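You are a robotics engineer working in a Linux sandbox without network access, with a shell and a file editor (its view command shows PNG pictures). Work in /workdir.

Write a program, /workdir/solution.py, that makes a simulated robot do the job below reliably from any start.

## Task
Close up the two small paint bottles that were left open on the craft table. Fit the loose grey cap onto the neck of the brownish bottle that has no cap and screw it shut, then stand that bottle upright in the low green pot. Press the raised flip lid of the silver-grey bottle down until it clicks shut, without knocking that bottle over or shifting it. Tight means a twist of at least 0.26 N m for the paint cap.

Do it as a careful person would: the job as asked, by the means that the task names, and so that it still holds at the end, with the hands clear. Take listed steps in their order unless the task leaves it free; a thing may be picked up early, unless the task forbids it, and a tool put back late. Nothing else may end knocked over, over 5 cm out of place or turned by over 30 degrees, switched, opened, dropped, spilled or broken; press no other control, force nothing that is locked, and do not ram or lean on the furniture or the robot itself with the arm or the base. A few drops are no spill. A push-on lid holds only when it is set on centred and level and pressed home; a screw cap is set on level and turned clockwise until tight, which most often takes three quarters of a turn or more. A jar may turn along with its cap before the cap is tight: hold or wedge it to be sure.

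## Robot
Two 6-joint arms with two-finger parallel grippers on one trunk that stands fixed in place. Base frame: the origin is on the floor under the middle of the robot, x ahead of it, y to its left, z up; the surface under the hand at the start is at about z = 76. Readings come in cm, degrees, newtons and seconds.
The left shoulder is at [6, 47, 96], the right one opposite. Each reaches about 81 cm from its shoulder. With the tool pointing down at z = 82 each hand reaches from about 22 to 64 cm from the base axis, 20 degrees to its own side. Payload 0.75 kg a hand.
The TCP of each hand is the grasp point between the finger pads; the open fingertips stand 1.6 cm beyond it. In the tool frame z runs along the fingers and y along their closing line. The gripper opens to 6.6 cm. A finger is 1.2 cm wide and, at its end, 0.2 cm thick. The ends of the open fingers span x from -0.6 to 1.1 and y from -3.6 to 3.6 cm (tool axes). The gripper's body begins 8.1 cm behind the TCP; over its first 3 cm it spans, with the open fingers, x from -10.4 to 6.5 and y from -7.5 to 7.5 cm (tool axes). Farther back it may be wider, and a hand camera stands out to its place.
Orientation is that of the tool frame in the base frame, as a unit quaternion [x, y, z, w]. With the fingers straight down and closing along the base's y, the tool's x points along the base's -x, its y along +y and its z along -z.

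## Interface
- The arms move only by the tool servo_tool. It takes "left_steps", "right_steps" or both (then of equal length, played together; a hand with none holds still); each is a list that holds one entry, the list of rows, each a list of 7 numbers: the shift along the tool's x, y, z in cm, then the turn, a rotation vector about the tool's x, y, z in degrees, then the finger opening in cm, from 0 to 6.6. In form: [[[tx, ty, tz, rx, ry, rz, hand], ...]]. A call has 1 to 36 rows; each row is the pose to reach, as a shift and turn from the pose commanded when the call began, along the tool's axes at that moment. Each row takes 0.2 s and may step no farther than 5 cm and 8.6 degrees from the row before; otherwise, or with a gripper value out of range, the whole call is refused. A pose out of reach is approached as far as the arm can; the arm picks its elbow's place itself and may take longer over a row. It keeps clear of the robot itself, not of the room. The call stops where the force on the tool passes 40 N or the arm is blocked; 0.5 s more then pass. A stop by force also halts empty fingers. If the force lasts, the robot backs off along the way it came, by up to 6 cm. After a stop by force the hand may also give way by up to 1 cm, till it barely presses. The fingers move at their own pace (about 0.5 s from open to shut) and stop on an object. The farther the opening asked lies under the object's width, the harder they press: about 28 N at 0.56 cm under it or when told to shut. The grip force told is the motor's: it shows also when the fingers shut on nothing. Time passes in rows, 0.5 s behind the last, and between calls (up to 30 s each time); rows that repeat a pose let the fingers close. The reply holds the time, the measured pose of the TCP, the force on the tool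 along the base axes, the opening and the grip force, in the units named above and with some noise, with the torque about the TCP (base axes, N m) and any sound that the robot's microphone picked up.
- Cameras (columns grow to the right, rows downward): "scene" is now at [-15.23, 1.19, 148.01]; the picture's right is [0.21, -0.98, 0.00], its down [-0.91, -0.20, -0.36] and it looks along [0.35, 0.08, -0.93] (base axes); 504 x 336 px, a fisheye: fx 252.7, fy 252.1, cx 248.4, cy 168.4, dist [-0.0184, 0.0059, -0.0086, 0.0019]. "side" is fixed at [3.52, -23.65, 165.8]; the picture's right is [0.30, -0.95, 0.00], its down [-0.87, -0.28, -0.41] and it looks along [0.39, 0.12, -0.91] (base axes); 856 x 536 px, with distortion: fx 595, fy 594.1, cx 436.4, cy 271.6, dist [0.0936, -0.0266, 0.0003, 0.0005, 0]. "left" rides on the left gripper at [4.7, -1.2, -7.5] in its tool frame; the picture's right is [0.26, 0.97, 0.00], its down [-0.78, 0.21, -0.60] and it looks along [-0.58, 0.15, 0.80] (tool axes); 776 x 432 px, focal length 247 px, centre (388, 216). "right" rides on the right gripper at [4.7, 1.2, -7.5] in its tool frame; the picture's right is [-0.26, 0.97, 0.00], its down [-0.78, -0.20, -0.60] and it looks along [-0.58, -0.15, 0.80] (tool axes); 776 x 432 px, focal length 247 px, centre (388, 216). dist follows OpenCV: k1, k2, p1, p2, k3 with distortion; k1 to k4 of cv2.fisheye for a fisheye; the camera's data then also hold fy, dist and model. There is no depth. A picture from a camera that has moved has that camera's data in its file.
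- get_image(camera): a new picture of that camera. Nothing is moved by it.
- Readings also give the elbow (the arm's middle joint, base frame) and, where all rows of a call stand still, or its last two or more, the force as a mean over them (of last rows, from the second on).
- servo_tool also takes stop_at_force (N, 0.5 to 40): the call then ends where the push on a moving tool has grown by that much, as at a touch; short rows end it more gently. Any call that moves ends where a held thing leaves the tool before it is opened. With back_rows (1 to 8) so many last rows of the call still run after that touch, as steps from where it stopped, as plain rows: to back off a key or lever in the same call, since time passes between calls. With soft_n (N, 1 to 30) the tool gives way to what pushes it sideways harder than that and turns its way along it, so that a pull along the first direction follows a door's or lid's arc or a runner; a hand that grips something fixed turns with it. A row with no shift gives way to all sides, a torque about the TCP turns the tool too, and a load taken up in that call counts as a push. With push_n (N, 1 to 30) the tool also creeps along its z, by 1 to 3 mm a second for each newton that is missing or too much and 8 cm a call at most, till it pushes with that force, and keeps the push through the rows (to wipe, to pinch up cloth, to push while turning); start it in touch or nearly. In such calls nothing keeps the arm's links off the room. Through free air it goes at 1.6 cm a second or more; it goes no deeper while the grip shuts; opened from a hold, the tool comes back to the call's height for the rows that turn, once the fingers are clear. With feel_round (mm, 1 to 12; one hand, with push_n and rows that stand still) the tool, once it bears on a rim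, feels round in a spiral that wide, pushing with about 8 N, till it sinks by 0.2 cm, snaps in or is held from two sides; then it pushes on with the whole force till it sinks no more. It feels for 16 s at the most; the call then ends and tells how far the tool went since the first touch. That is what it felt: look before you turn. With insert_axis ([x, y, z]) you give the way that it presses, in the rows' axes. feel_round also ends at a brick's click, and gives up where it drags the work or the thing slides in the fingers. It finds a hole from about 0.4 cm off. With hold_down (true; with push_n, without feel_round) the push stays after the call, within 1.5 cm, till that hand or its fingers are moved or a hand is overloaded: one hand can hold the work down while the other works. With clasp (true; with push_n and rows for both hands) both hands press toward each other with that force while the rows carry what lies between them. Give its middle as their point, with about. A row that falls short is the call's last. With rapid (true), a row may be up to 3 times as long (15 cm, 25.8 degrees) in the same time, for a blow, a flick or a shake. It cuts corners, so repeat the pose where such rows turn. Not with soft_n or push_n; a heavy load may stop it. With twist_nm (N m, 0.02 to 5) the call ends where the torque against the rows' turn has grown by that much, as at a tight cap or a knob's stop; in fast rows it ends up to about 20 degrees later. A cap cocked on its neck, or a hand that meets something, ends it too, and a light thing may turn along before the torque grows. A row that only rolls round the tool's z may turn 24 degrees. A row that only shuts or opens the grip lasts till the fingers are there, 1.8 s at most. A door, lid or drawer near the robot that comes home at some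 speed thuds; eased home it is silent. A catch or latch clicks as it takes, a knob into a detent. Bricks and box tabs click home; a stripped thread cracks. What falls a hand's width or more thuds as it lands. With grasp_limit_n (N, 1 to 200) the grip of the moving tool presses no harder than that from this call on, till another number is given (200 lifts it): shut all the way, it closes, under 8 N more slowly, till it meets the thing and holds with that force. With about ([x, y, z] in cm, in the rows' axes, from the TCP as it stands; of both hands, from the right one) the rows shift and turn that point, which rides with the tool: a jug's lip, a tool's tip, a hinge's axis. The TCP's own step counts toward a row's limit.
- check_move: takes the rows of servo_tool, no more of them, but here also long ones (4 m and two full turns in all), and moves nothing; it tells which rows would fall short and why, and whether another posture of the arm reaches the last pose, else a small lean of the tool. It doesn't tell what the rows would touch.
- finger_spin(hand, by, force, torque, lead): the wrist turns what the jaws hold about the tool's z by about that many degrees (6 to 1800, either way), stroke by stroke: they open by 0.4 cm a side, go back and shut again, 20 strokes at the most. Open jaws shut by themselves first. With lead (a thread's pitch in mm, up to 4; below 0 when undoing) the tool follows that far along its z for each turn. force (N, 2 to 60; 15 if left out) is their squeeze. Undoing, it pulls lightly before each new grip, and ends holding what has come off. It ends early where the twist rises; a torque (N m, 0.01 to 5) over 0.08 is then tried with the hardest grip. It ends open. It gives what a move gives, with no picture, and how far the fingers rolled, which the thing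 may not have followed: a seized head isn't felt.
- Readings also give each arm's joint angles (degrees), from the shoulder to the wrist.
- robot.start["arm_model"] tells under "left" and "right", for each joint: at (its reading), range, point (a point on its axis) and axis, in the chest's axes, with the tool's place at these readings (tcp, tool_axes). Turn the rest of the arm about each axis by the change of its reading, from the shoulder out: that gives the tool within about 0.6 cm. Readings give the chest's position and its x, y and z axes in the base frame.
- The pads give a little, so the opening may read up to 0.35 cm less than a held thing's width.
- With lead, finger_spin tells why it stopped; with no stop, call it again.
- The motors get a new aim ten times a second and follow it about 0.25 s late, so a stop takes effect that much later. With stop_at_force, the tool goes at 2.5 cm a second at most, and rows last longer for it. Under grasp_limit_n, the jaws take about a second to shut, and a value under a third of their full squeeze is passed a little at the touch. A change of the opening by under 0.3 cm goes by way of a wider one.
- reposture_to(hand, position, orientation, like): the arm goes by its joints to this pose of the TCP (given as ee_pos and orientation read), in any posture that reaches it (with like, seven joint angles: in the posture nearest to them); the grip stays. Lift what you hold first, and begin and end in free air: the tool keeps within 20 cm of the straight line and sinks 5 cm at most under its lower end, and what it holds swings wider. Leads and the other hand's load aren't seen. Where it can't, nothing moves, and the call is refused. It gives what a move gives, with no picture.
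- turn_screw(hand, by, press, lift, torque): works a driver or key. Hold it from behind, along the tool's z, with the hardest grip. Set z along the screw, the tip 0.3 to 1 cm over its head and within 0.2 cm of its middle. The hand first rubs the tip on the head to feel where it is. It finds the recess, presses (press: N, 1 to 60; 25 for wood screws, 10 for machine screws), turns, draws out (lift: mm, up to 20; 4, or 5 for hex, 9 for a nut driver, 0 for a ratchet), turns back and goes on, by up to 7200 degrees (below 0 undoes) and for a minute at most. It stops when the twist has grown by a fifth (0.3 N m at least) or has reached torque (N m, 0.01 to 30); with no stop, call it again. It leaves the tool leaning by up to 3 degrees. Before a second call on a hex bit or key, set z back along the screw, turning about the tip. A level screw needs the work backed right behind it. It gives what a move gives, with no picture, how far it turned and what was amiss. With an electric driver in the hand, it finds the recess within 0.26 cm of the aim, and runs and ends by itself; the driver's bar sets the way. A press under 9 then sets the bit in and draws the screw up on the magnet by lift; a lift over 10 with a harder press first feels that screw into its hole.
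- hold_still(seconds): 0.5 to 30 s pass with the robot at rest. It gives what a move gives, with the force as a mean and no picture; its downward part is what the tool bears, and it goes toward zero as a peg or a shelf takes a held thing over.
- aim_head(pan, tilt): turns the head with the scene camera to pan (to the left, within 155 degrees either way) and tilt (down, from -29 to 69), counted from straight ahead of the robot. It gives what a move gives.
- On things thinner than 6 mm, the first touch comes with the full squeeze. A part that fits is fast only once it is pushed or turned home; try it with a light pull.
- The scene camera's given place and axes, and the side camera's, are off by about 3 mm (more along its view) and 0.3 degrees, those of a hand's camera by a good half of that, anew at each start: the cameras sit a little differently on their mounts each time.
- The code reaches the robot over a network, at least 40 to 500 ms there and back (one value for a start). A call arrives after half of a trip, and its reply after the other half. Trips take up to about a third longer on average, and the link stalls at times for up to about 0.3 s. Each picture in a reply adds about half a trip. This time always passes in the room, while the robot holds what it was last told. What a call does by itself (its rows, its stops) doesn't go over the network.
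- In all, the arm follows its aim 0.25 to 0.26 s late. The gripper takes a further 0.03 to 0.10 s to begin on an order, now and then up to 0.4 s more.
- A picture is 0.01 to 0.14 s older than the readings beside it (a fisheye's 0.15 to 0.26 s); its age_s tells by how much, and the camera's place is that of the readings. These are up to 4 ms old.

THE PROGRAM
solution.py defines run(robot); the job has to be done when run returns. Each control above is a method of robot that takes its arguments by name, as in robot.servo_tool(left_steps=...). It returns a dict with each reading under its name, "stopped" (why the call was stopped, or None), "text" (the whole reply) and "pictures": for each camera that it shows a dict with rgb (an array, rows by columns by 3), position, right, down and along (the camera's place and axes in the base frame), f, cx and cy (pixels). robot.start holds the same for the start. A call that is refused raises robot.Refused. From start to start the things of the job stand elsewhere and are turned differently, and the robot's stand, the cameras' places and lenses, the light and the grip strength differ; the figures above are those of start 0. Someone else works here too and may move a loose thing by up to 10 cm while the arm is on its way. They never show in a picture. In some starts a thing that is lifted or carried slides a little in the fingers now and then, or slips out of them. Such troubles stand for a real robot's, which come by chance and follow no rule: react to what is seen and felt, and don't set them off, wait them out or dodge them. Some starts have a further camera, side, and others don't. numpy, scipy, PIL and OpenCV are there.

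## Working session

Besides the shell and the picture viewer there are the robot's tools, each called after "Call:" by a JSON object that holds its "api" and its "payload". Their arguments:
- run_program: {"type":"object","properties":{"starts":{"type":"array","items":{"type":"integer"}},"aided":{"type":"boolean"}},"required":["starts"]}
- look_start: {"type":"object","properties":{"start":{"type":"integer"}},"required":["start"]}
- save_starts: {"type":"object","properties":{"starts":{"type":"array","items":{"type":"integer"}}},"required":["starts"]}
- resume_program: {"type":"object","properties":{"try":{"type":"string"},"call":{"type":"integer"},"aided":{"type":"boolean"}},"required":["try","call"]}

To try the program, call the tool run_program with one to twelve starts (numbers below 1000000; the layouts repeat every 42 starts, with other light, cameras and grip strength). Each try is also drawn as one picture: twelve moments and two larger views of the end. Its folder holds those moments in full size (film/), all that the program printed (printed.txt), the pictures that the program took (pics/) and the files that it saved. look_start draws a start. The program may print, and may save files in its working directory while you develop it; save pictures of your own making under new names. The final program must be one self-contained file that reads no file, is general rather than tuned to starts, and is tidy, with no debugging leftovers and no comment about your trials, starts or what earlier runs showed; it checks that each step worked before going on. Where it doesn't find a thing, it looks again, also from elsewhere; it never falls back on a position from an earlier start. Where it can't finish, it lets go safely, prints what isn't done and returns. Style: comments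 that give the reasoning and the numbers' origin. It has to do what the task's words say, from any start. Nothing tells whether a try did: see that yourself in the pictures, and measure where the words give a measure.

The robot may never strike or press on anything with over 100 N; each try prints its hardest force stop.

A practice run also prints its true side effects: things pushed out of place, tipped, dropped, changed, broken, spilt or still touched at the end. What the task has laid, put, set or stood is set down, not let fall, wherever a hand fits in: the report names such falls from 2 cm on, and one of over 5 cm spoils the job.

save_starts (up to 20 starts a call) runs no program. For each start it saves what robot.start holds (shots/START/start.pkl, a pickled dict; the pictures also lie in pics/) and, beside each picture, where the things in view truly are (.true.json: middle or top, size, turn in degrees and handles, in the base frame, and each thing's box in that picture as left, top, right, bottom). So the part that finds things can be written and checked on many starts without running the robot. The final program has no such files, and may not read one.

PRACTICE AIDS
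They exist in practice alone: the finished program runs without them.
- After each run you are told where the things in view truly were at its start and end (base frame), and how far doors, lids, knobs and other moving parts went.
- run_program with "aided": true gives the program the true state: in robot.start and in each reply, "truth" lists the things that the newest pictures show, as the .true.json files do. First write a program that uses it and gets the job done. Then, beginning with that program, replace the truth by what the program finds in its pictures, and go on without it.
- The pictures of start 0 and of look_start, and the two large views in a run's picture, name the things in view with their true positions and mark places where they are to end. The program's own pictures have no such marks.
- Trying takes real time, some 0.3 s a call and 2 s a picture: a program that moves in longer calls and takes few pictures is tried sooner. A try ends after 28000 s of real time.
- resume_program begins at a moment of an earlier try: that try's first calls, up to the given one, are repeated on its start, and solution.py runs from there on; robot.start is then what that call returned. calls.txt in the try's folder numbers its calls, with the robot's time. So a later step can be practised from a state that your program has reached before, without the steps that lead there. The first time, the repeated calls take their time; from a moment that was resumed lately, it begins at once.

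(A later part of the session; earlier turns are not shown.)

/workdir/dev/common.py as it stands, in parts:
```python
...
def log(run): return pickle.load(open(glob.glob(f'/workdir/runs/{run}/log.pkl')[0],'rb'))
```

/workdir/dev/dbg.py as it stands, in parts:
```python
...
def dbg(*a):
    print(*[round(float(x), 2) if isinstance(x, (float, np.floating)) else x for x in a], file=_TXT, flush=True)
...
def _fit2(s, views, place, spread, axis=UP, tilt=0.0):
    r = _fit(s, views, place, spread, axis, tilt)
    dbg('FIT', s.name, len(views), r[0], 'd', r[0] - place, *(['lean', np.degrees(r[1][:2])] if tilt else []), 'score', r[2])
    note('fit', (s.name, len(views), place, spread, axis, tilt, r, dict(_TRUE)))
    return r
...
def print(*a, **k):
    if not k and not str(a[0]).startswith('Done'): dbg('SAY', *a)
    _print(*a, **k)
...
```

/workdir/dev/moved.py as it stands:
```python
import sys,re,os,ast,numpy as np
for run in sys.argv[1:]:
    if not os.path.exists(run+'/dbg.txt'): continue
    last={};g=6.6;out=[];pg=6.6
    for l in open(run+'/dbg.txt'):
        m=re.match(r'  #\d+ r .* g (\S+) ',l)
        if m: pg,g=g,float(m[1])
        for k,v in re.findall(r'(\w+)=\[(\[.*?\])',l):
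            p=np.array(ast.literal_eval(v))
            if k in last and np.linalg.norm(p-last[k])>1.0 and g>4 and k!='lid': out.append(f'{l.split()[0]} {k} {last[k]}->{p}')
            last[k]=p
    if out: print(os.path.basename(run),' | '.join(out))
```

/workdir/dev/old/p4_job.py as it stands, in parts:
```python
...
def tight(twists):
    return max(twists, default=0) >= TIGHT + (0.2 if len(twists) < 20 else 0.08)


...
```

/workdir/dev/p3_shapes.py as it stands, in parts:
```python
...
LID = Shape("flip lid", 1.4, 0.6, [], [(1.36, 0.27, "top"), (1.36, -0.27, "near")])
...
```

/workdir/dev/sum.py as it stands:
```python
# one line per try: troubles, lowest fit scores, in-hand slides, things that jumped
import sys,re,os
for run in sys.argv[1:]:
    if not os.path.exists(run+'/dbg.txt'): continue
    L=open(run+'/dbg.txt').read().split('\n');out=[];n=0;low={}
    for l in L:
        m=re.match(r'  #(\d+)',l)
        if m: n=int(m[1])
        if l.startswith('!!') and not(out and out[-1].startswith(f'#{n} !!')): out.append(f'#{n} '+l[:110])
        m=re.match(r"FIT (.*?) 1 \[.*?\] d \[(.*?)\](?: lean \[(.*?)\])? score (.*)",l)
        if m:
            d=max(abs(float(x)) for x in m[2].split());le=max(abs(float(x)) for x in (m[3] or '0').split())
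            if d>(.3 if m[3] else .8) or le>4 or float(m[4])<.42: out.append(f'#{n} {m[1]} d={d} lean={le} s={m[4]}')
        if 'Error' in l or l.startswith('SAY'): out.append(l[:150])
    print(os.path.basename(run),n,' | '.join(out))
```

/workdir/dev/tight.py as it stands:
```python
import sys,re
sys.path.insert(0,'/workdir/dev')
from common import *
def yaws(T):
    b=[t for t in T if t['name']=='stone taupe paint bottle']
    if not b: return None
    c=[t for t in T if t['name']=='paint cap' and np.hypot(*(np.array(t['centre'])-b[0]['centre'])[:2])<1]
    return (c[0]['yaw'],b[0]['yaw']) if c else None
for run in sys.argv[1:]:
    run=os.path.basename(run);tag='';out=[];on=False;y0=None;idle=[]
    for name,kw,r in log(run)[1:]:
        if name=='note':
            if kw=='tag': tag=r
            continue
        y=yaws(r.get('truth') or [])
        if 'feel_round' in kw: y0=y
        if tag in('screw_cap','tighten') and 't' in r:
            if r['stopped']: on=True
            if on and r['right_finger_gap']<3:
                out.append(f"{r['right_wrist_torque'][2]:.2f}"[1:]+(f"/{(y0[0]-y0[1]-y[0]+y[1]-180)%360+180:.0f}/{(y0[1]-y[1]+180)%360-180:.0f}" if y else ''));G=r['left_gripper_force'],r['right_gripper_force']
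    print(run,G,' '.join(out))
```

Call:
{"api": "run_program", "payload": {"starts": [22,23], "aided": true}}

```text
start 22: the program crashed; ended at 416 s after 200 calls; force stops 0; side effects: none; picture: runs/023_start22/film.png
truly, at the start (base frame, cm): stone taupe paint bottle middle [44.1, -10.7, 80.7], turned 17.0 degrees; water pot top [45.1, -35.7, 76.4], turned 44.0 degrees; silver bottle flip lid middle [48.2, 3.6, 87.2], turned to 70.0 degrees (shut 0.0, open 150.0); paint cap middle [47.0, 4.0, 84.9], turned 180.0 degrees; silver paint bottle middle [47.0, 4.0, 80.7], turned -180.0 degrees; water pot middle [45.1, -35.7, 79.2], turned 44.0 degrees; stone taupe bottle flip lid middle [47.0, -22.0, 78.0], turned to -0.0 degrees (shut 0.0, open 150.0); paint cap middle [47.0, -22.0, 76.8], turned 180.0 degrees; flat paintbrush middle [57.9, -14.7, 77.2], turned 0.0 degrees; red paint dish middle [45.0, -58.0, 77.3], turned 180.0 degrees; blank canvas middle [63.0, -51.0, 76.8], turned -92.0 degrees; clay heart middle [64.4, -6.6, 77.4], turned 180.0 degrees; clay flower middle [69.9, -16.9, 78.9], turned -180.0 degrees; grape middle [69.1, 19.1, 78.5], turned -180.0 degrees; grape middle [70.4, 18.3, 79.9], turned -180.0 degrees; tea biscuit middle [68.1, 22.3, 79.0], turned 177.0 degrees
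truly, at the end (base frame, cm): stone taupe paint bottle middle [45.3, -35.5, 81.1], turned -12.0 degrees; water pot top [45.1, -35.7, 76.4], turned 44.0 degrees; silver bottle flip lid middle [47.1, 4.1, 86.0], turned to -0.0 degrees (shut 0.0, open 150.0); stone taupe bottle flip lid middle [45.3, -35.4, 86.4], turned to 0.0 degrees (shut 0.0, open 150.0); paint cap middle [45.3, -35.5, 85.3], turned 102.0 degrees; water pot middle [45.1, -35.7, 79.2], turned 44.0 degrees; red paint dish middle [45.0, -58.0, 77.3], turned 180.0 degrees; paint cap middle [47.1, 4.1, 84.9], turned -179.0 degrees; silver paint bottle middle [47.1, 4.1, 80.7], turned -179.0 degrees; fine paintbrush middle [33.0, -68.3, 76.4], turned -89.0 degrees; blue paint dish middle [45.0, -66.5, 77.3], turned 180.0 degrees; wide paintbrush middle [37.0, -68.3, 76.4], turned -89.0 degrees; blank canvas middle [63.0, -51.0, 76.8], turned -92.0 degrees; flat paintbrush middle [57.9, -14.7, 77.2], turned 0.0 degrees; tea biscuit middle [67.4, 23.8, 79.2], turned 177.0 degrees; tea biscuit middle [68.1, 22.3, 79.0], turned 177.0 degrees
truly, parts that move: silver bottle flip lid turns from 0 (shut) to 150 (open) degrees: 70 at the start, -0 to 70 on the way, -0 at the end; stone taupe bottle flip lid turns from 0 (shut) to 150 (open) degrees: -0 at the start, -0 to 6.8 on the way, 0 at the end; ivory bottle flip lid turns from 0 (shut) to 150 (open) degrees: -0 at the start, -0 to -0 on the way, -0 at the end; raw sienna bottle flip lid turns from 0 (shut) to 150 (open) degrees: 0 at the start, 0 to 0 on the way, 0 at the end; snow white bottle flip lid turns from 0 (shut) to 150 (open) degrees: -0 at the start, -0 to -0 on the way, -0 at the end
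Done: screwing the cap on the brown bottle
Done: standing that bottle in the green pot
Done: shutting the silver bottle's flip lid
Traceback (most recent call last):
  File "solution.py", line 1254, in run
    _pk.dump(_LOG, open('log.pkl', 'wb'))
    ~~~~~~~~^^^^^^^^^^^^^^^^^^^^^^^^^^^^^
_pickle.PicklingError: Can't pickle <class '<run_path>.Fit'>: import of module '<run_path>' failed

start 23: the program crashed; ended at 1167 s after 531 calls; force stops 0; side effects: none; picture: runs/023_start23/film.png
truly, at the start (base frame, cm): stone taupe paint bottle middle [47.2, -9.2, 80.7], turned 87.0 degrees; water pot top [35.8, -37.2, 76.4], turned 150.0 degrees; silver bottle flip lid middle [48.2, -1.4, 87.2], turned to 70.0 degrees (shut 0.0, open 150.0); paint cap middle [47.0, -1.0, 84.9], turned 180.0 degrees; silver paint bottle middle [47.0, -1.0, 80.7], turned 180.0 degrees; water pot middle [35.8, -37.2, 79.2], turned 150.0 degrees; stone taupe bottle flip lid middle [47.0, -27.0, 78.0], turned to -0.0 degrees (shut 0.0, open 150.0); paint cap middle [47.0, -27.0, 76.8], turned 180.0 degrees; red paint dish middle [45.0, -63.0, 77.3], turned 180.0 degrees; blank canvas middle [63.0, -56.0, 76.8], turned -92.0 degrees; flat paintbrush middle [57.8, -19.7, 77.2], turned 0.0 degrees; clay heart middle [64.4, -11.6, 77.4], turned 180.0 degrees; tea biscuit middle [67.5, 18.8, 79.2], turned 177.0 degrees; tea biscuit middle [68.2, 17.2, 79.0], turned 177.0 degrees; grape middle [70.4, 13.3, 79.9], turned 180.0 degrees; grape middle [71.7, 11.6, 80.7], turned 180.0 degrees
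truly, at the end (base frame, cm): stone taupe paint bottle middle [36.0, -37.2, 81.1], turned 91.0 degrees; water pot top [35.8, -37.2, 76.4], turned 150.0 degrees; silver bottle flip lid middle [47.6, -0.6, 86.0], turned to -0.0 degrees (shut 0.0, open 150.0); stone taupe bottle flip lid middle [36.0, -37.2, 86.4], turned to 0.0 degrees (shut 0.0, open 150.0); paint cap middle [36.0, -37.2, 85.3], turned 135.0 degrees; water pot middle [35.8, -37.2, 79.2], turned 150.0 degrees; red paint dish middle [45.0, -63.0, 77.3], turned 180.0 degrees; paint cap middle [47.7, -0.6, 84.9], turned -179.0 degrees; silver paint bottle middle [47.7, -0.6, 80.7], turned -179.0 degrees; flat paintbrush middle [57.8, -19.7, 77.2], turned 0.0 degrees; fine paintbrush middle [33.0, -73.3, 76.4], turned -89.0 degrees; blue paint dish middle [45.0, -71.5, 77.3], turned 180.0 degrees; blank canvas middle [63.0, -56.0, 76.8], turned -92.0 degrees; wide paintbrush middle [37.0, -73.3, 76.4], turned -89.0 degrees; tea biscuit middle [67.5, 18.8, 79.2], turned 177.0 degrees; tea biscuit middle [68.2, 17.2, 79.0], turned 177.0 degrees
truly, parts that move: silver bottle flip lid turns from 0 (shut) to 150 (open) degrees: 70 at the start, -0 to 70 on the way, -0 at the end; stone taupe bottle flip lid turns from 0 (shut) to 150 (open) degrees: -0 at the start, -0 to 0.5 on the way, 0 at the end; raw sienna bottle flip lid turns from 0 (shut) to 150 (open) degrees: 0 at the start, 0 to 0 on the way, 0 at the end; snow white bottle flip lid turns from 0 (shut) to 150 (open) degrees: -0 at the start, -0 to -0 on the way, -0 at the end; ivory bottle flip lid turns from 0 (shut) to 150 (open) degrees: -0 at the start, -0 to -0 on the way, -0 at the end
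Trouble: the flip lid has sprung open again
Trouble: the flip lid has not clicked
Trouble: the flip lid has not clicked
Trouble: the flip lid has not clicked
Trouble: the flip lid has not clicked
Done: screwing the cap on the brown bottle
Done: standing that bottle in the green pot
NOT done: shutting the silver bottle's flip lid
Traceback (most recent call last):
  File "solution.py", line 1254, in run
    _pk.dump(_LOG, open('log.pkl', 'wb'))
    ~~~~~~~~^^^^^^^^^^^^^^^^^^^^^^^^^^^^^
_pickle.PicklingError: Can't pickle <class '<run_path>.Fit'>: import of module '<run_path>' failed
```

```bash
cd /workdir && cat > dev/rep.sh <<'E'
cd /workdir; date; python dev/sum.py runs/$1_*; python dev/moved.py runs/$1_*; python dev/tight.py runs/$1_* | awk '{printf "%s %s n=%d %s; ", substr($1,10),$2,NF-3,$NF}'; echo; grep -h -E "^LID|^cpu" runs/$1_*/dbg.txt | tr '\n' ' '
E
sh dev/rep.sh 023
```

```text
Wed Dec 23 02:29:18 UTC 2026
023_start22 200 
023_start23 531 #54 brown bottle d=1.5 lean=0.13 s=0.72 | #56 brown bottle d=0.31 lean=4.24 s=0.79 | #83 cap d=0.31 lean=0.38 s=0.8 | #173 !! shut_lid the flip lid has sprung open again | SAY Trouble: the flip lid has sprung open again | #291 !! shut_lid the flip lid has not clicked | SAY Trouble: the flip lid has not clicked | #373 !! shut_lid the flip lid has not clicked | SAY Trouble: the flip lid has not clicked | #449 !! shut_lid the flip lid has not clicked | SAY Trouble: the flip lid has not clicked | #525 !! shut_lid the flip lid has not clicked | SAY Trouble: the flip lid has not clicked | SAY NOT done: shutting the silver bottle's flip lid

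LID 342 72 LID 0 0 cpu 35.8 LID 342 72 LID 180 126 LID 0 0 LID 0 0 LID 36 6 LID 0 0 cpu 277.54 Traceback (most recent call last):
  File "/workdir/dev/tight.py", line 11, in <module>
    for name,kw,r in log(run)[1:]:
                     ~~~^^^^^
  File "/workdir/dev/common.py", line 75, in log
    def log(run): return pickle.load(open(glob.glob(f'/workdir/runs/{run}/log.pkl')[0],'rb'))
                         ~~~~~~~~~~~^^^^^^^^^^^^^^^^^^^^^^^^^^^^^^^^^^^^^^^^^^^^^^^^^^^^^^^^^
EOFError: Ran out of input
```

```bash
cd /workdir && sed -i 's/tilt, r, dict(_TRUE)/tilt, tuple(r), dict(_TRUE)/' dev/dbg.py && cat > dev/caplid.py <<'E'
import sys
sys.path.insert(0,'/workdir/dev')
from common import *
for run in sys.argv[1:]:
    run=os.path.basename(run);tag='';out=[];n=0
    for name,kw,r in log(run)[1:]:
        if name=='note':
            if kw=='tag': tag=r
            continue
        n+=1
        b=[t for t in r.get('truth',[]) if t['name']=='stone taupe bottle flip lid']
        if b and 't' in r and b[0]['now']>.7: out.append(f"#{n} {tag[:5]} {b[0]['now']} g{r['right_finger_gap']}"+('T' if 'twist_nm' in kw else ''))
    print(run,' '.join(out[:9]))
E
python dev/caplid.py runs/019* runs/022*; f(){ echo == $1; awk -v a=$2 -v b=$3 '/^  #/{n=substr($1,2)+0} n>=a&&n<=b' runs/$1/dbg.txt | sed 's/ F \[.*\] Tz/ Tz/' | cut -c1-170; }; sed -n '/>> screw_cap/,/>> park/p' runs/023_start22/dbg.txt | grep " g 2" | sed 's/ F \[.*\] Tz/ Tz/' | cut -c1-170; f 023_start23 50 62
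```

```text
019_start10 #100 screw 2.0 g2.77T
019_start11 
019_start12 #115 screw 3.0 g2.74T
019_start13 #110 screw 2.9 g2.75T
019_start14 #100 screw 2.0 g2.75T
019_start15 #92 screw 1.0 g2.71T
022_start16 
022_start17 #96 screw 2.3 g2.74T
022_start18 #99 screw 2.3 g2.74T
022_start19 
022_start20 #98 screw 1.3 g2.72T
022_start21 #95 screw 1.6 g2.75T
  #91 r p [35.35, -9.14, 86.11] q6 165.2 Tz 0.1 g 2.62 30.0 {'twist_nm': 0.2}   brown=[[35.2,-8.9,80.7],18.0,1] cap=[[35.2,-9.0,85.1],39.0,1]
  #97 r p [35.61, -9.07, 86.16] q6 66.5 Tz 0.03 g 2.62 30.1    cap=[[35.0,-9.1,85.1],39.0,1]
  #98 r p [35.53, -9.13, 86.1] q6 164.7 Tz 0.07 g 2.61 30.1 {'twist_nm': 0.2}   brown=[[35.3,-8.9,80.8],18.0,0] cap=[[35.3,-8.9,85.1],-59.0,0]
  #106 r p [35.12, -8.81, 86.21] q6 67.4 Tz -0.03 g 2.68 30.1    cap=[[34.8,-8.8,85.1],-59.0,4]
  #107 r p [35.2, -8.81, 86.33] q6 164.8 Tz 0.17 g 2.71 30.0 {'twist_nm': 0.2}   brown=[[35.0,-9.1,80.8],18.0,3] cap=[[34.9,-8.8,85.1],-156.0,3]
  #114 r p [35.32, -8.78, 86.15] q6 67.2 Tz 0.0 g 2.67 30.5    
  #115 r p [35.42, -8.83, 86.14] q6 131.1 Tz -0.19 g 2.67 30.5 {'twist_nm': 0.2} d): the torque grew by the amount asked; the commanded pose is now the m  brown=[[35.0,-9
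  #116 r p [35.41, -8.83, 86.13] q6 131.6 Tz 0.31 g 2.67 29.6    cap=[[35.1,-8.8,85.0],139.0,3]
  #117 r p [35.34, -8.8, 86.13] q6 135.8 Tz 0.06 g 2.67 30.0    brown=[[34.9,-8.9,80.8],14.0,3] cap=[[35.0,-8.7,85.0],135.0,3]
  #118 r p [35.3, -8.75, 86.13] q6 138.5 Tz 0.08 g 2.67 30.1    brown=[[34.8,-8.8,80.8],12.0,3] cap=[[35.0,-8.7,85.0],133.0,3]
  #119 r p [35.26, -8.72, 86.15] q6 141.4 Tz 0.14 g 2.67 30.1    brown=[[34.8,-8.8,80.8],9.0,3] cap=[[35.0,-8.6,85.0],130.0,3]
  #120 r p [35.23, -8.68, 86.15] q6 143.8 Tz 0.2 g 2.67 29.9    brown=[[34.8,-8.7,80.8],7.0,3] cap=[[34.9,-8.6,85.0],127.0,3]
  #121 r p [35.18, -8.63, 86.14] q6 147.0 Tz 0.15 g 2.67 30.2    brown=[[34.7,-8.7,80.8],3.0,2] cap=[[34.9,-8.6,85.0],124.0,3]
  #122 r p [35.21, -8.55, 86.15] q6 149.4 Tz 0.32 g 2.67 29.5    brown=[[34.8,-8.6,80.8],2.0,2] cap=[[34.9,-8.5,85.0],122.0,2]
  #123 r p [35.2, -8.54, 86.15] q6 152.6 Tz 0.35 g 2.67 29.9    brown=[[34.8,-8.5,80.8],0.0,2] cap=[[34.9,-8.5,85.0],119.0,2]
  #124 r p [35.19, -8.54, 86.15] q6 155.5 Tz 0.32 g 2.67 29.9    brown=[[34.8,-8.5,80.8],-2.0,2] cap=[[34.9,-8.5,85.0],116.0,2]
  #125 r p [35.2, -8.57, 86.15] q6 158.1 Tz 0.49 g 2.67 29.9    brown=[[34.8,-8.5,80.8],-3.0,2] cap=[[34.9,-8.5,85.0],114.0,2]
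  #126 r p [35.19, -8.59, 86.15] q6 160.8 Tz 0.53 g 2.67 29.8    cap=[[34.9,-8.5,85.0],112.0,2]
  #127 r p [35.1, -8.6, 86.16] q6 164.6 Tz 0.3 g 2.67 29.7    brown=[[34.7,-8.4,80.8],-6.0,2] cap=[[34.8,-8.5,85.0],108.0,2]
  #128 r p [35.03, -8.54, 86.16] q6 168.1 Tz 0.23 g 2.67 30.3    brown=[[34.7,-8.3,80.8],-9.0,2] cap=[[34.8,-8.5,85.0],105.0,2]
  #136 r p [35.41, -8.49, 86.06] q6 67.4 Tz -0.02 g 2.75 29.8    cap=[[34.9,-8.5,85.0],105.0,3]
  #137 r p [35.38, -8.49, 86.08] q6 69.2 Tz 0.26 g 2.75 30.1    brown=[[34.7,-8.3,80.8],-10.0,3] cap=[[34.8,-8.5,85.0],104.0,3]
  #138 r p [35.36, -8.48, 86.09] q6 71.7 Tz 0.4 g 2.73 30.1    brown=[[34.6,-8.2,80.8],-12.0,4] cap=[[34.8,-8.5,85.0],102.0,4]
  #139 r p [35.4, -8.52, 86.09] q6 74.5 Tz 0.45 g 2.71 29.6    brown=[[34.6,-8.2,80.8],-13.0,4] cap=[[34.8,-8.5,85.0],101.0,4]
  #140 r p [35.47, -8.58, 86.08] q6 77.9 Tz 0.38 g 2.68 28.5    
  #141 r p [35.44, -8.62, 86.08] q6 80.4 Tz 0.44 g 2.67 27.8    brown=[[34.5,-8.3,80.8],-13.0,4] cap=[[34.7,-8.5,85.0],101.0,4]
  #142 r p [35.49, -8.66, 86.09] q6 83.4 Tz 0.43 g 2.66 27.4    brown=[[34.6,-8.3,80.8],-13.0,4]
  #143 r p [35.51, -8.7, 86.12] q6 86.1 Tz 0.57 g 2.66 27.8    brown=[[34.6,-8.3,80.8],-13.0,3] cap=[[34.7,-8.4,85.0],101.0,3]
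== 023_start23
  #50 r p [46.94, -9.1, 81.96] q6 1.5 Tz 0.02 g 6.6 0.0    
  #51 r p [47.07, -8.77, 82.21] q6 0.7 Tz 0.03 g 6.6 0.1    
  #52 r p [47.09, -8.81, 82.23] q6 0.8 Tz 0.03 g 3.35 32.5    
>> carry  
  #53 r p [47.17, -8.85, 83.97] q6 0.6 Tz 0.02 g 3.35 32.8    brown=[[47.3,-9.1,80.8],88.0,1]
  #54 pic right 
FIT brown bottle 1 [47.39 -8.99 76.24] d [ 0.    0.18 -1.5 ] lean [-0.13 -0.13] score 0.72
  #55 r p [34.83, -8.83, 86.08] q6 18.1 Tz 0.07 g 3.3 32.8    brown=[[34.9,-9.1,82.8],98.0,6]
  #56 pic right 
FIT brown bottle 1 [35.38 -8.63 78.17] d [ 0.31  0.3  -0.05] lean [-4.24 -3.63] score 0.79
>> put_down  
  #57 r p [35.05, -8.69, 84.91] q6 15.5 Tz -0.01 g 3.3 32.6    brown=[[34.8,-9.1,81.6],97.0,0]
  #58 r p [35.17, -8.88, 84.72] q6 15.1 Tz 0.0 g 3.3 33.1    brown=[[34.9,-9.3,81.5],97.0,0]
  #59 r p [35.23, -8.55, 83.98] q6 15.4 Tz 0.01 g 3.3 32.9    brown=[[35.0,-9.0,80.7],98.0,0]
  #60 r p [35.22, -8.49, 83.96] q6 15.3 Tz -0.08 g 6.58 0.2    
  #61 r p [33.74, -10.26, 92.29] q6 14.7 Tz 0.02 g 6.58 0.1    
  #62 pic right 
FIT brown bottle 1 [35.18 -8.83 75.9 ] d [ 0.18  0.17 -0.3 ] score 0.72
>> park right
```

```bash
cd /workdir && ls -la . dev && cat dev/mk.sh dev/rep.sh && cat dev/p1_motion.py
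```

```text
.:
total 92
drwxr-xr-x  8 agent agent  4096 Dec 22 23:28 .
drwxr-xr-x 22 root  root   4096 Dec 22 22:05 ..
drwxr-xr-x  2 agent agent  4096 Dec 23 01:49 __pycache__
drwxr-xr-x  3 agent agent  4096 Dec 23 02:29 dev
drwxr-xr-x  2 agent agent  4096 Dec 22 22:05 pics
drwxr-xr-x 44 agent agent  4096 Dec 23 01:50 runs
drwxr-xr-x 42 agent agent  4096 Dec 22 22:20 shots
-rw-r--r--  1 agent agent 60262 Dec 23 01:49 solution.py
drwxr-xr-x  3 agent agent  4096 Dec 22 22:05 start0

dev:
total 192
drwxr-xr-x 3 agent agent  4096 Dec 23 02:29 .
drwxr-xr-x 8 agent agent  4096 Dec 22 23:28 ..
-rw-r--r-- 1 agent agent  3894 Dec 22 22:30 ba0.py
-rw-r--r-- 1 agent agent  4298 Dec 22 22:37 ba1.py
-rw-r--r-- 1 agent agent  3927 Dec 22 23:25 ba2.py
-rw-r--r-- 1 agent agent  7903 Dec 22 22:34 ba_004_start0.pkl
-rw-r--r-- 1 agent agent   532 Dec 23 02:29 caplid.py
-rw-r--r-- 1 agent agent  3829 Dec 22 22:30 common.py
-rw-r--r-- 1 agent agent  4157 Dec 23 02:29 dbg.py
-rw-r--r-- 1 agent agent  3543 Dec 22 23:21 design.py
-rw-r--r-- 1 agent agent  1730 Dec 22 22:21 lib0.py
-rw-r--r-- 1 agent agent   522 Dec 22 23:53 miss.py
-rw-r--r-- 1 agent agent   136 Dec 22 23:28 mk.sh
-rw-r--r-- 1 agent agent   758 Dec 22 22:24 mont.py
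-rw-r--r-- 1 agent agent   564 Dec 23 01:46 moved.py
-rw-r--r-- 1 agent agent  1045 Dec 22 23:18 off.py
drwxr-xr-x 2 agent agent  4096 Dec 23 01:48 old
-rw-r--r-- 1 agent agent 10131 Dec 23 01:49 p1_motion.py
-rw-r--r-- 1 agent agent 10533 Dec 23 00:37 p2_camera.py
-rw-r--r-- 1 agent agent  8521 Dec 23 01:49 p3_shapes.py
-rw-r--r-- 1 agent agent 26927 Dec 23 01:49 p4_job.py
-rw-r--r-- 1 agent agent   233 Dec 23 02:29 rep.sh
-rw-r--r-- 1 agent agent   930 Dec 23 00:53 show.py
-rw-r--r-- 1 agent agent   873 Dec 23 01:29 sum.py
-rw-r--r-- 1 agent agent  1135 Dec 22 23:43 sysid.py
-rw-r--r-- 1 agent agent   990 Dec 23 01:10 tight.py
-rw-r--r-- 1 agent agent  1949 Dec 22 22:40 x1.py
-rw-r--r-- 1 agent agent   847 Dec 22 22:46 x2.py
-rw-r--r-- 1 agent agent  2179 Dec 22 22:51 x3.py
-rw-r--r-- 1 agent agent  1323 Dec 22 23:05 x4.py
-rw-r--r-- 1 agent agent  2063 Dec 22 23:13 x5.py
-rw-r--r-- 1 agent agent   818 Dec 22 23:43 x6.py
-rw-r--r-- 1 agent agent  3004 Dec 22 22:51 x_common.py
cd /workdir/dev; cat p1_motion.py p2_camera.py p3_shapes.py p4_job.py "$@" dbg.py > ../solution.py; python -m py_compile ../solution.py
cd /workdir; date; python dev/sum.py runs/$1_*; python dev/moved.py runs/$1_*; python dev/tight.py runs/$1_* | awk '{printf "%s %s n=%d %s; ", substr($1,10),$2,NF-3,$NF}'; echo; grep -h -E "^LID|^cpu" runs/$1_*/dbg.txt | tr '\n' ' '
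from collections import namedtuple
from functools import cached_property

import cv2
import numpy as np
from scipy import ndimage, sparse
from scipy.spatial.transform import Rotation

UP = np.array([0.0, 0.0, 1.0])
TABLE = 76.0        # height of the table top
OPEN = 6.6          # widest opening of a gripper
TIP = 1.6           # the fingertips stand this far beyond the TCP


class Trouble(Exception):
    """A step did not work; the text says what was seen or felt."""


# ---------------------------------------------------------------- geometry

def unit(v):
    return v / np.maximum(np.linalg.norm(v, axis=-1, keepdims=True), 1e-9)


def turn(rotvec):
    """Rotation matrix of a rotation vector in degrees."""
    return Rotation.from_rotvec(rotvec, degrees=True).as_matrix()


def rotvec(matrix):
    return Rotation.from_matrix(matrix).as_rotvec(degrees=True)


def heading(azimuth):
    return turn(UP * azimuth)[:, 0]


def azimuth_of(v):
    return np.degrees(np.arctan2(v[1], v[0]))


def wrap(angle, period=360.0):
    return (angle + period / 2) % period - period / 2


def above(point, height):
    """The point at that height over the table, plumb with the given one."""
    return np.array([point[0], point[1], TABLE + height])


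def apart(a, b):
    """Distance in the table's plane."""
    return np.linalg.norm(np.asarray(a)[..., :2] - np.asarray(b)[..., :2], axis=-1)


def tool_axes(azimuth, pitch=90.0):
    """Fingers toward the azimuth, dipped by the pitch, closing level, the camera underneath."""
    return turn(UP * azimuth) @ turn([0.0, 90.0 + pitch, 0.0])


# ---------------------------------------------------------------- the arms

class Link:
    """The robot together with its newest readings."""

    def __init__(self, robot):
        self.robot = robot
        self.readings = dict(robot.start)
        self.clicks = 0     # how many the microphone has picked up

    def call(self, control, **arguments):
        try:
            reply = getattr(self.robot, control)(**arguments)
        except self.robot.Refused as refusal:
            raise Trouble(str(refusal)) from refusal
        self.readings.update(reply)
        self.clicks += "click" in str(reply.get("heard"))
        return reply


class Arm:
    """One arm, steered by where its tool truly is."""

    JOINTS = [0, 1, 3, 4, 5, 6]     # the third of the seven listed joints is a dummy
    # Friction: a joint follows only once its command leads it by about this many degrees
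    # (half the dead band between command and reading, rounded down against overshoot).
    LEAD = np.array([0.08, 0.9, 0.35, 0.1, 0.1, 0.1])

    def __init__(self, link, side):
        self.link, self.side = link, side
        model = link.readings["arm_model"][side]
        chest = np.array(link.readings["chest position"])
        self.zero = np.array(model["at"])[self.JOINTS]
        self.limits = np.array(model["range"])[self.JOINTS]
        self.points = np.array(model["point"])[self.JOINTS] + chest
        self.axes = unit(np.array(model["axis"])[self.JOINTS])
        self.tcp = np.array(model["tcp"]) + chest
        self.tool = turn(rotvec(np.array(model["tool_axes"]).T))
        self.shoulder = self.points[1]
        self.offset = np.zeros(6)   # true joint angles less their readings
        self.mount = np.zeros(6)    # shift and turn of the camera on its mount
        self.opening = OPEN

    def read(self, name):
        return np.array(self.link.readings[f"{self.side}_{name}"], float)

    def forward(self, q):
        """Place, axes and Jacobian (cm and degrees per degree) of the tool at joint angles q."""
        rot, shift, axes, points = np.eye(3), np.zeros(3), [], []
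        for axis, point, step in zip(self.axes, self.points,
                                     turn(self.axes * (q - self.zero)[:, None])):
            axes.append(rot @ axis)
            points.append(rot @ point + shift)
            shift = shift + rot @ (point - step @ point)
            rot = rot @ step
        place = rot @ self.tcp + shift
        jacobian = np.hstack([np.radians(np.cross(axes, place - np.array(points))), axes]).T
        return place, rot @ self.tool, jacobian

    def inverse(self, place, axes, q):
        """Joint angles near q that give this pose, or None if it is out of reach."""
        for _ in range(40):
            now, now_axes, jacobian = self.forward(q)
            miss = np.r_[place - now, rotvec(axes @ now_axes.T)]
            if np.abs(miss).max() < 0.004:
                break
            step = np.linalg.solve(jacobian.T @ jacobian + 1e-4 * np.eye(6), jacobian.T @ miss)
            q = q + step / max(1.0, np.abs(step).max() / 15)
        inside = np.all((q > self.limits[:, 0]) & (q < self.limits[:, 1]))
        return q if inside and np.abs(miss).max() < 0.1 else None

    def joints(self):
        """Joint readings, sharpened by the TCP's reading, which is rounded more finely."""
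        q = self.read("joint angles")[self.JOINTS]
        place, _, jacobian = self.forward(q)
        return q + np.linalg.pinv(jacobian[:3], rcond=0.05) @ (self.read("ee_pos") - place)

    def pose(self):
        return self.forward(self.joints() + self.offset)[:2]

    def bearing(self, point):
        """Azimuth in which the arm stretches to reach the point."""
        return azimuth_of(point - self.shoulder)

    def rows(self, rows, openings=None, **options):
        """Play rows of servo_tool, by default with the present opening; returns why they stopped."""
        openings = np.broadcast_to(self.opening if openings is None else openings, len(rows))
        self.opening = openings[-1]
        steps = {f"{self.side}_steps": [np.c_[rows, openings].astype(float).tolist()]}
        return self.link.call("servo_tool", **steps, **options)["stopped"]

    def follow(self, path):
        """Run through true joint angles, each joint's command leading it across its friction.

        The lead is taken back at the end, for under a standing lead the joints creep on.
        """
        for part in np.array_split(np.array(path) - self.offset, len(path) // 28 + 1):
            q, lead, aims = self.joints(), np.zeros(6), []
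            start, start_axes, _ = self.forward(q)
            for target in part:
                lead = np.clip(lead + 8 * (target - q), -self.LEAD, self.LEAD)
                aims.append(target + lead)
                q = target
            poses = map(self.forward, aims + 2 * aims[-1:] + [q])
            stopped = self.rows([np.r_[(place - start) @ start_axes, rotvec(start_axes.T @ axes)]
                                 for place, axes, _ in poses])
            if stopped:
                raise Trouble(stopped)

    def line(self, place, axes, pace, q=None):
        """Joint angles along the straight way to a pose, pace cm or 6 degrees a row."""
        q = self.joints() + self.offset if q is None else q
        start, start_axes, _ = self.forward(q)
        swing = rotvec(axes @ start_axes.T)
        count = int(max(np.linalg.norm(place - start) / pace, np.linalg.norm(swing) / 6)) + 1
        path = []
        for part in np.arange(1, count + 1) / count:
            q = self.inverse(start + part * (place - start), turn(part * swing) @ start_axes, q)
            if q is None:
                raise Trouble(f"the {self.side} arm does not reach {np.round(place)}")
            path.append(q)
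        return path

    def move(self, place, axes=None, pace=3.0, within=None):
        """Go straight to a pose; with `within`, correct until the TCP is that close (cm)."""
        axes = self.pose()[1] if axes is None else axes
        for tried in range(5):
            self.follow(self.line(place, axes, pace))
            miss = np.linalg.norm(self.pose()[0] - place)
            if not within or miss < within:
                return
            if tried and miss > 1.0:
                raise Trouble(f"something holds the {self.side} hand up")

    def swing(self, place, axes):
        """Go to a pose by the joints, which passes the straight wrist where no line does."""
        start, q = self.joints() + self.offset, self.posture(place, axes)
        if q is None:
            raise Trouble(f"the {self.side} arm does not reach {np.round(place)}")
        path = [start]
        poses = [self.forward(start)]
        for angles in np.linspace(start, q, 200):
            place, axes, _ = pose = self.forward(angles)
            if (np.linalg.norm(place - poses[-1][0]) > 2.5 or np.abs(angles - path[-1]).max() > 7
                    or np.linalg.norm(rotvec(axes @ poses[-1][1].T)) > 5):
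                path.append(angles)
                poses.append(pose)
        self.follow(path[1:] + [q])

    def posture(self, place, axes):
        """Joint angles for a pose with the forearm rolled least, or None if out of reach."""
        waist = self.bearing(place) * self.axes[0, 2]
        found = [self.inverse(place, axes, np.array([waist, 25, 90, 0, wrist, 0.0]))
                 for wrist in (60, -30)]
        return min((q for q in found if q is not None), key=lambda q: abs(q[3]), default=None)

    def roll_to(self, azimuth):
        """The roll that brings a downward tool to tool_axes(azimuth)."""
        return wrap(azimuth_of(-self.pose()[1][:, 0]) - azimuth)

    def roll(self, angle, pace, **options):
        """Turn about the tool's z, clockwise seen from the wrist, by pace degrees a row."""
        angles = np.linspace(0, angle, int(abs(angle) / pace) + 2)[1:]
        return self.rows([[0, 0, 0, 0, 0, a] for a in [*angles, angle, angle]], **options)

    def twist(self):
        """The torque against a clockwise turn of a downward tool."""
        return self.read("wrist_torque")[2]

    def gap(self):
        return float(self.read("finger_gap"))

    def shut(self):
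        self.rows(np.zeros((4, 6)), 0.0)

    def open(self, opening=OPEN):
        """Open the fingers, in the smallest steps at first, so as not to drag a light thing."""
        openings = np.minimum(self.gap() + np.repeat([0, 0.35, 0.7, 1.05, OPEN], 2), opening)
        self.rows(np.zeros((len(openings), 6)), np.maximum(openings, 0))
```

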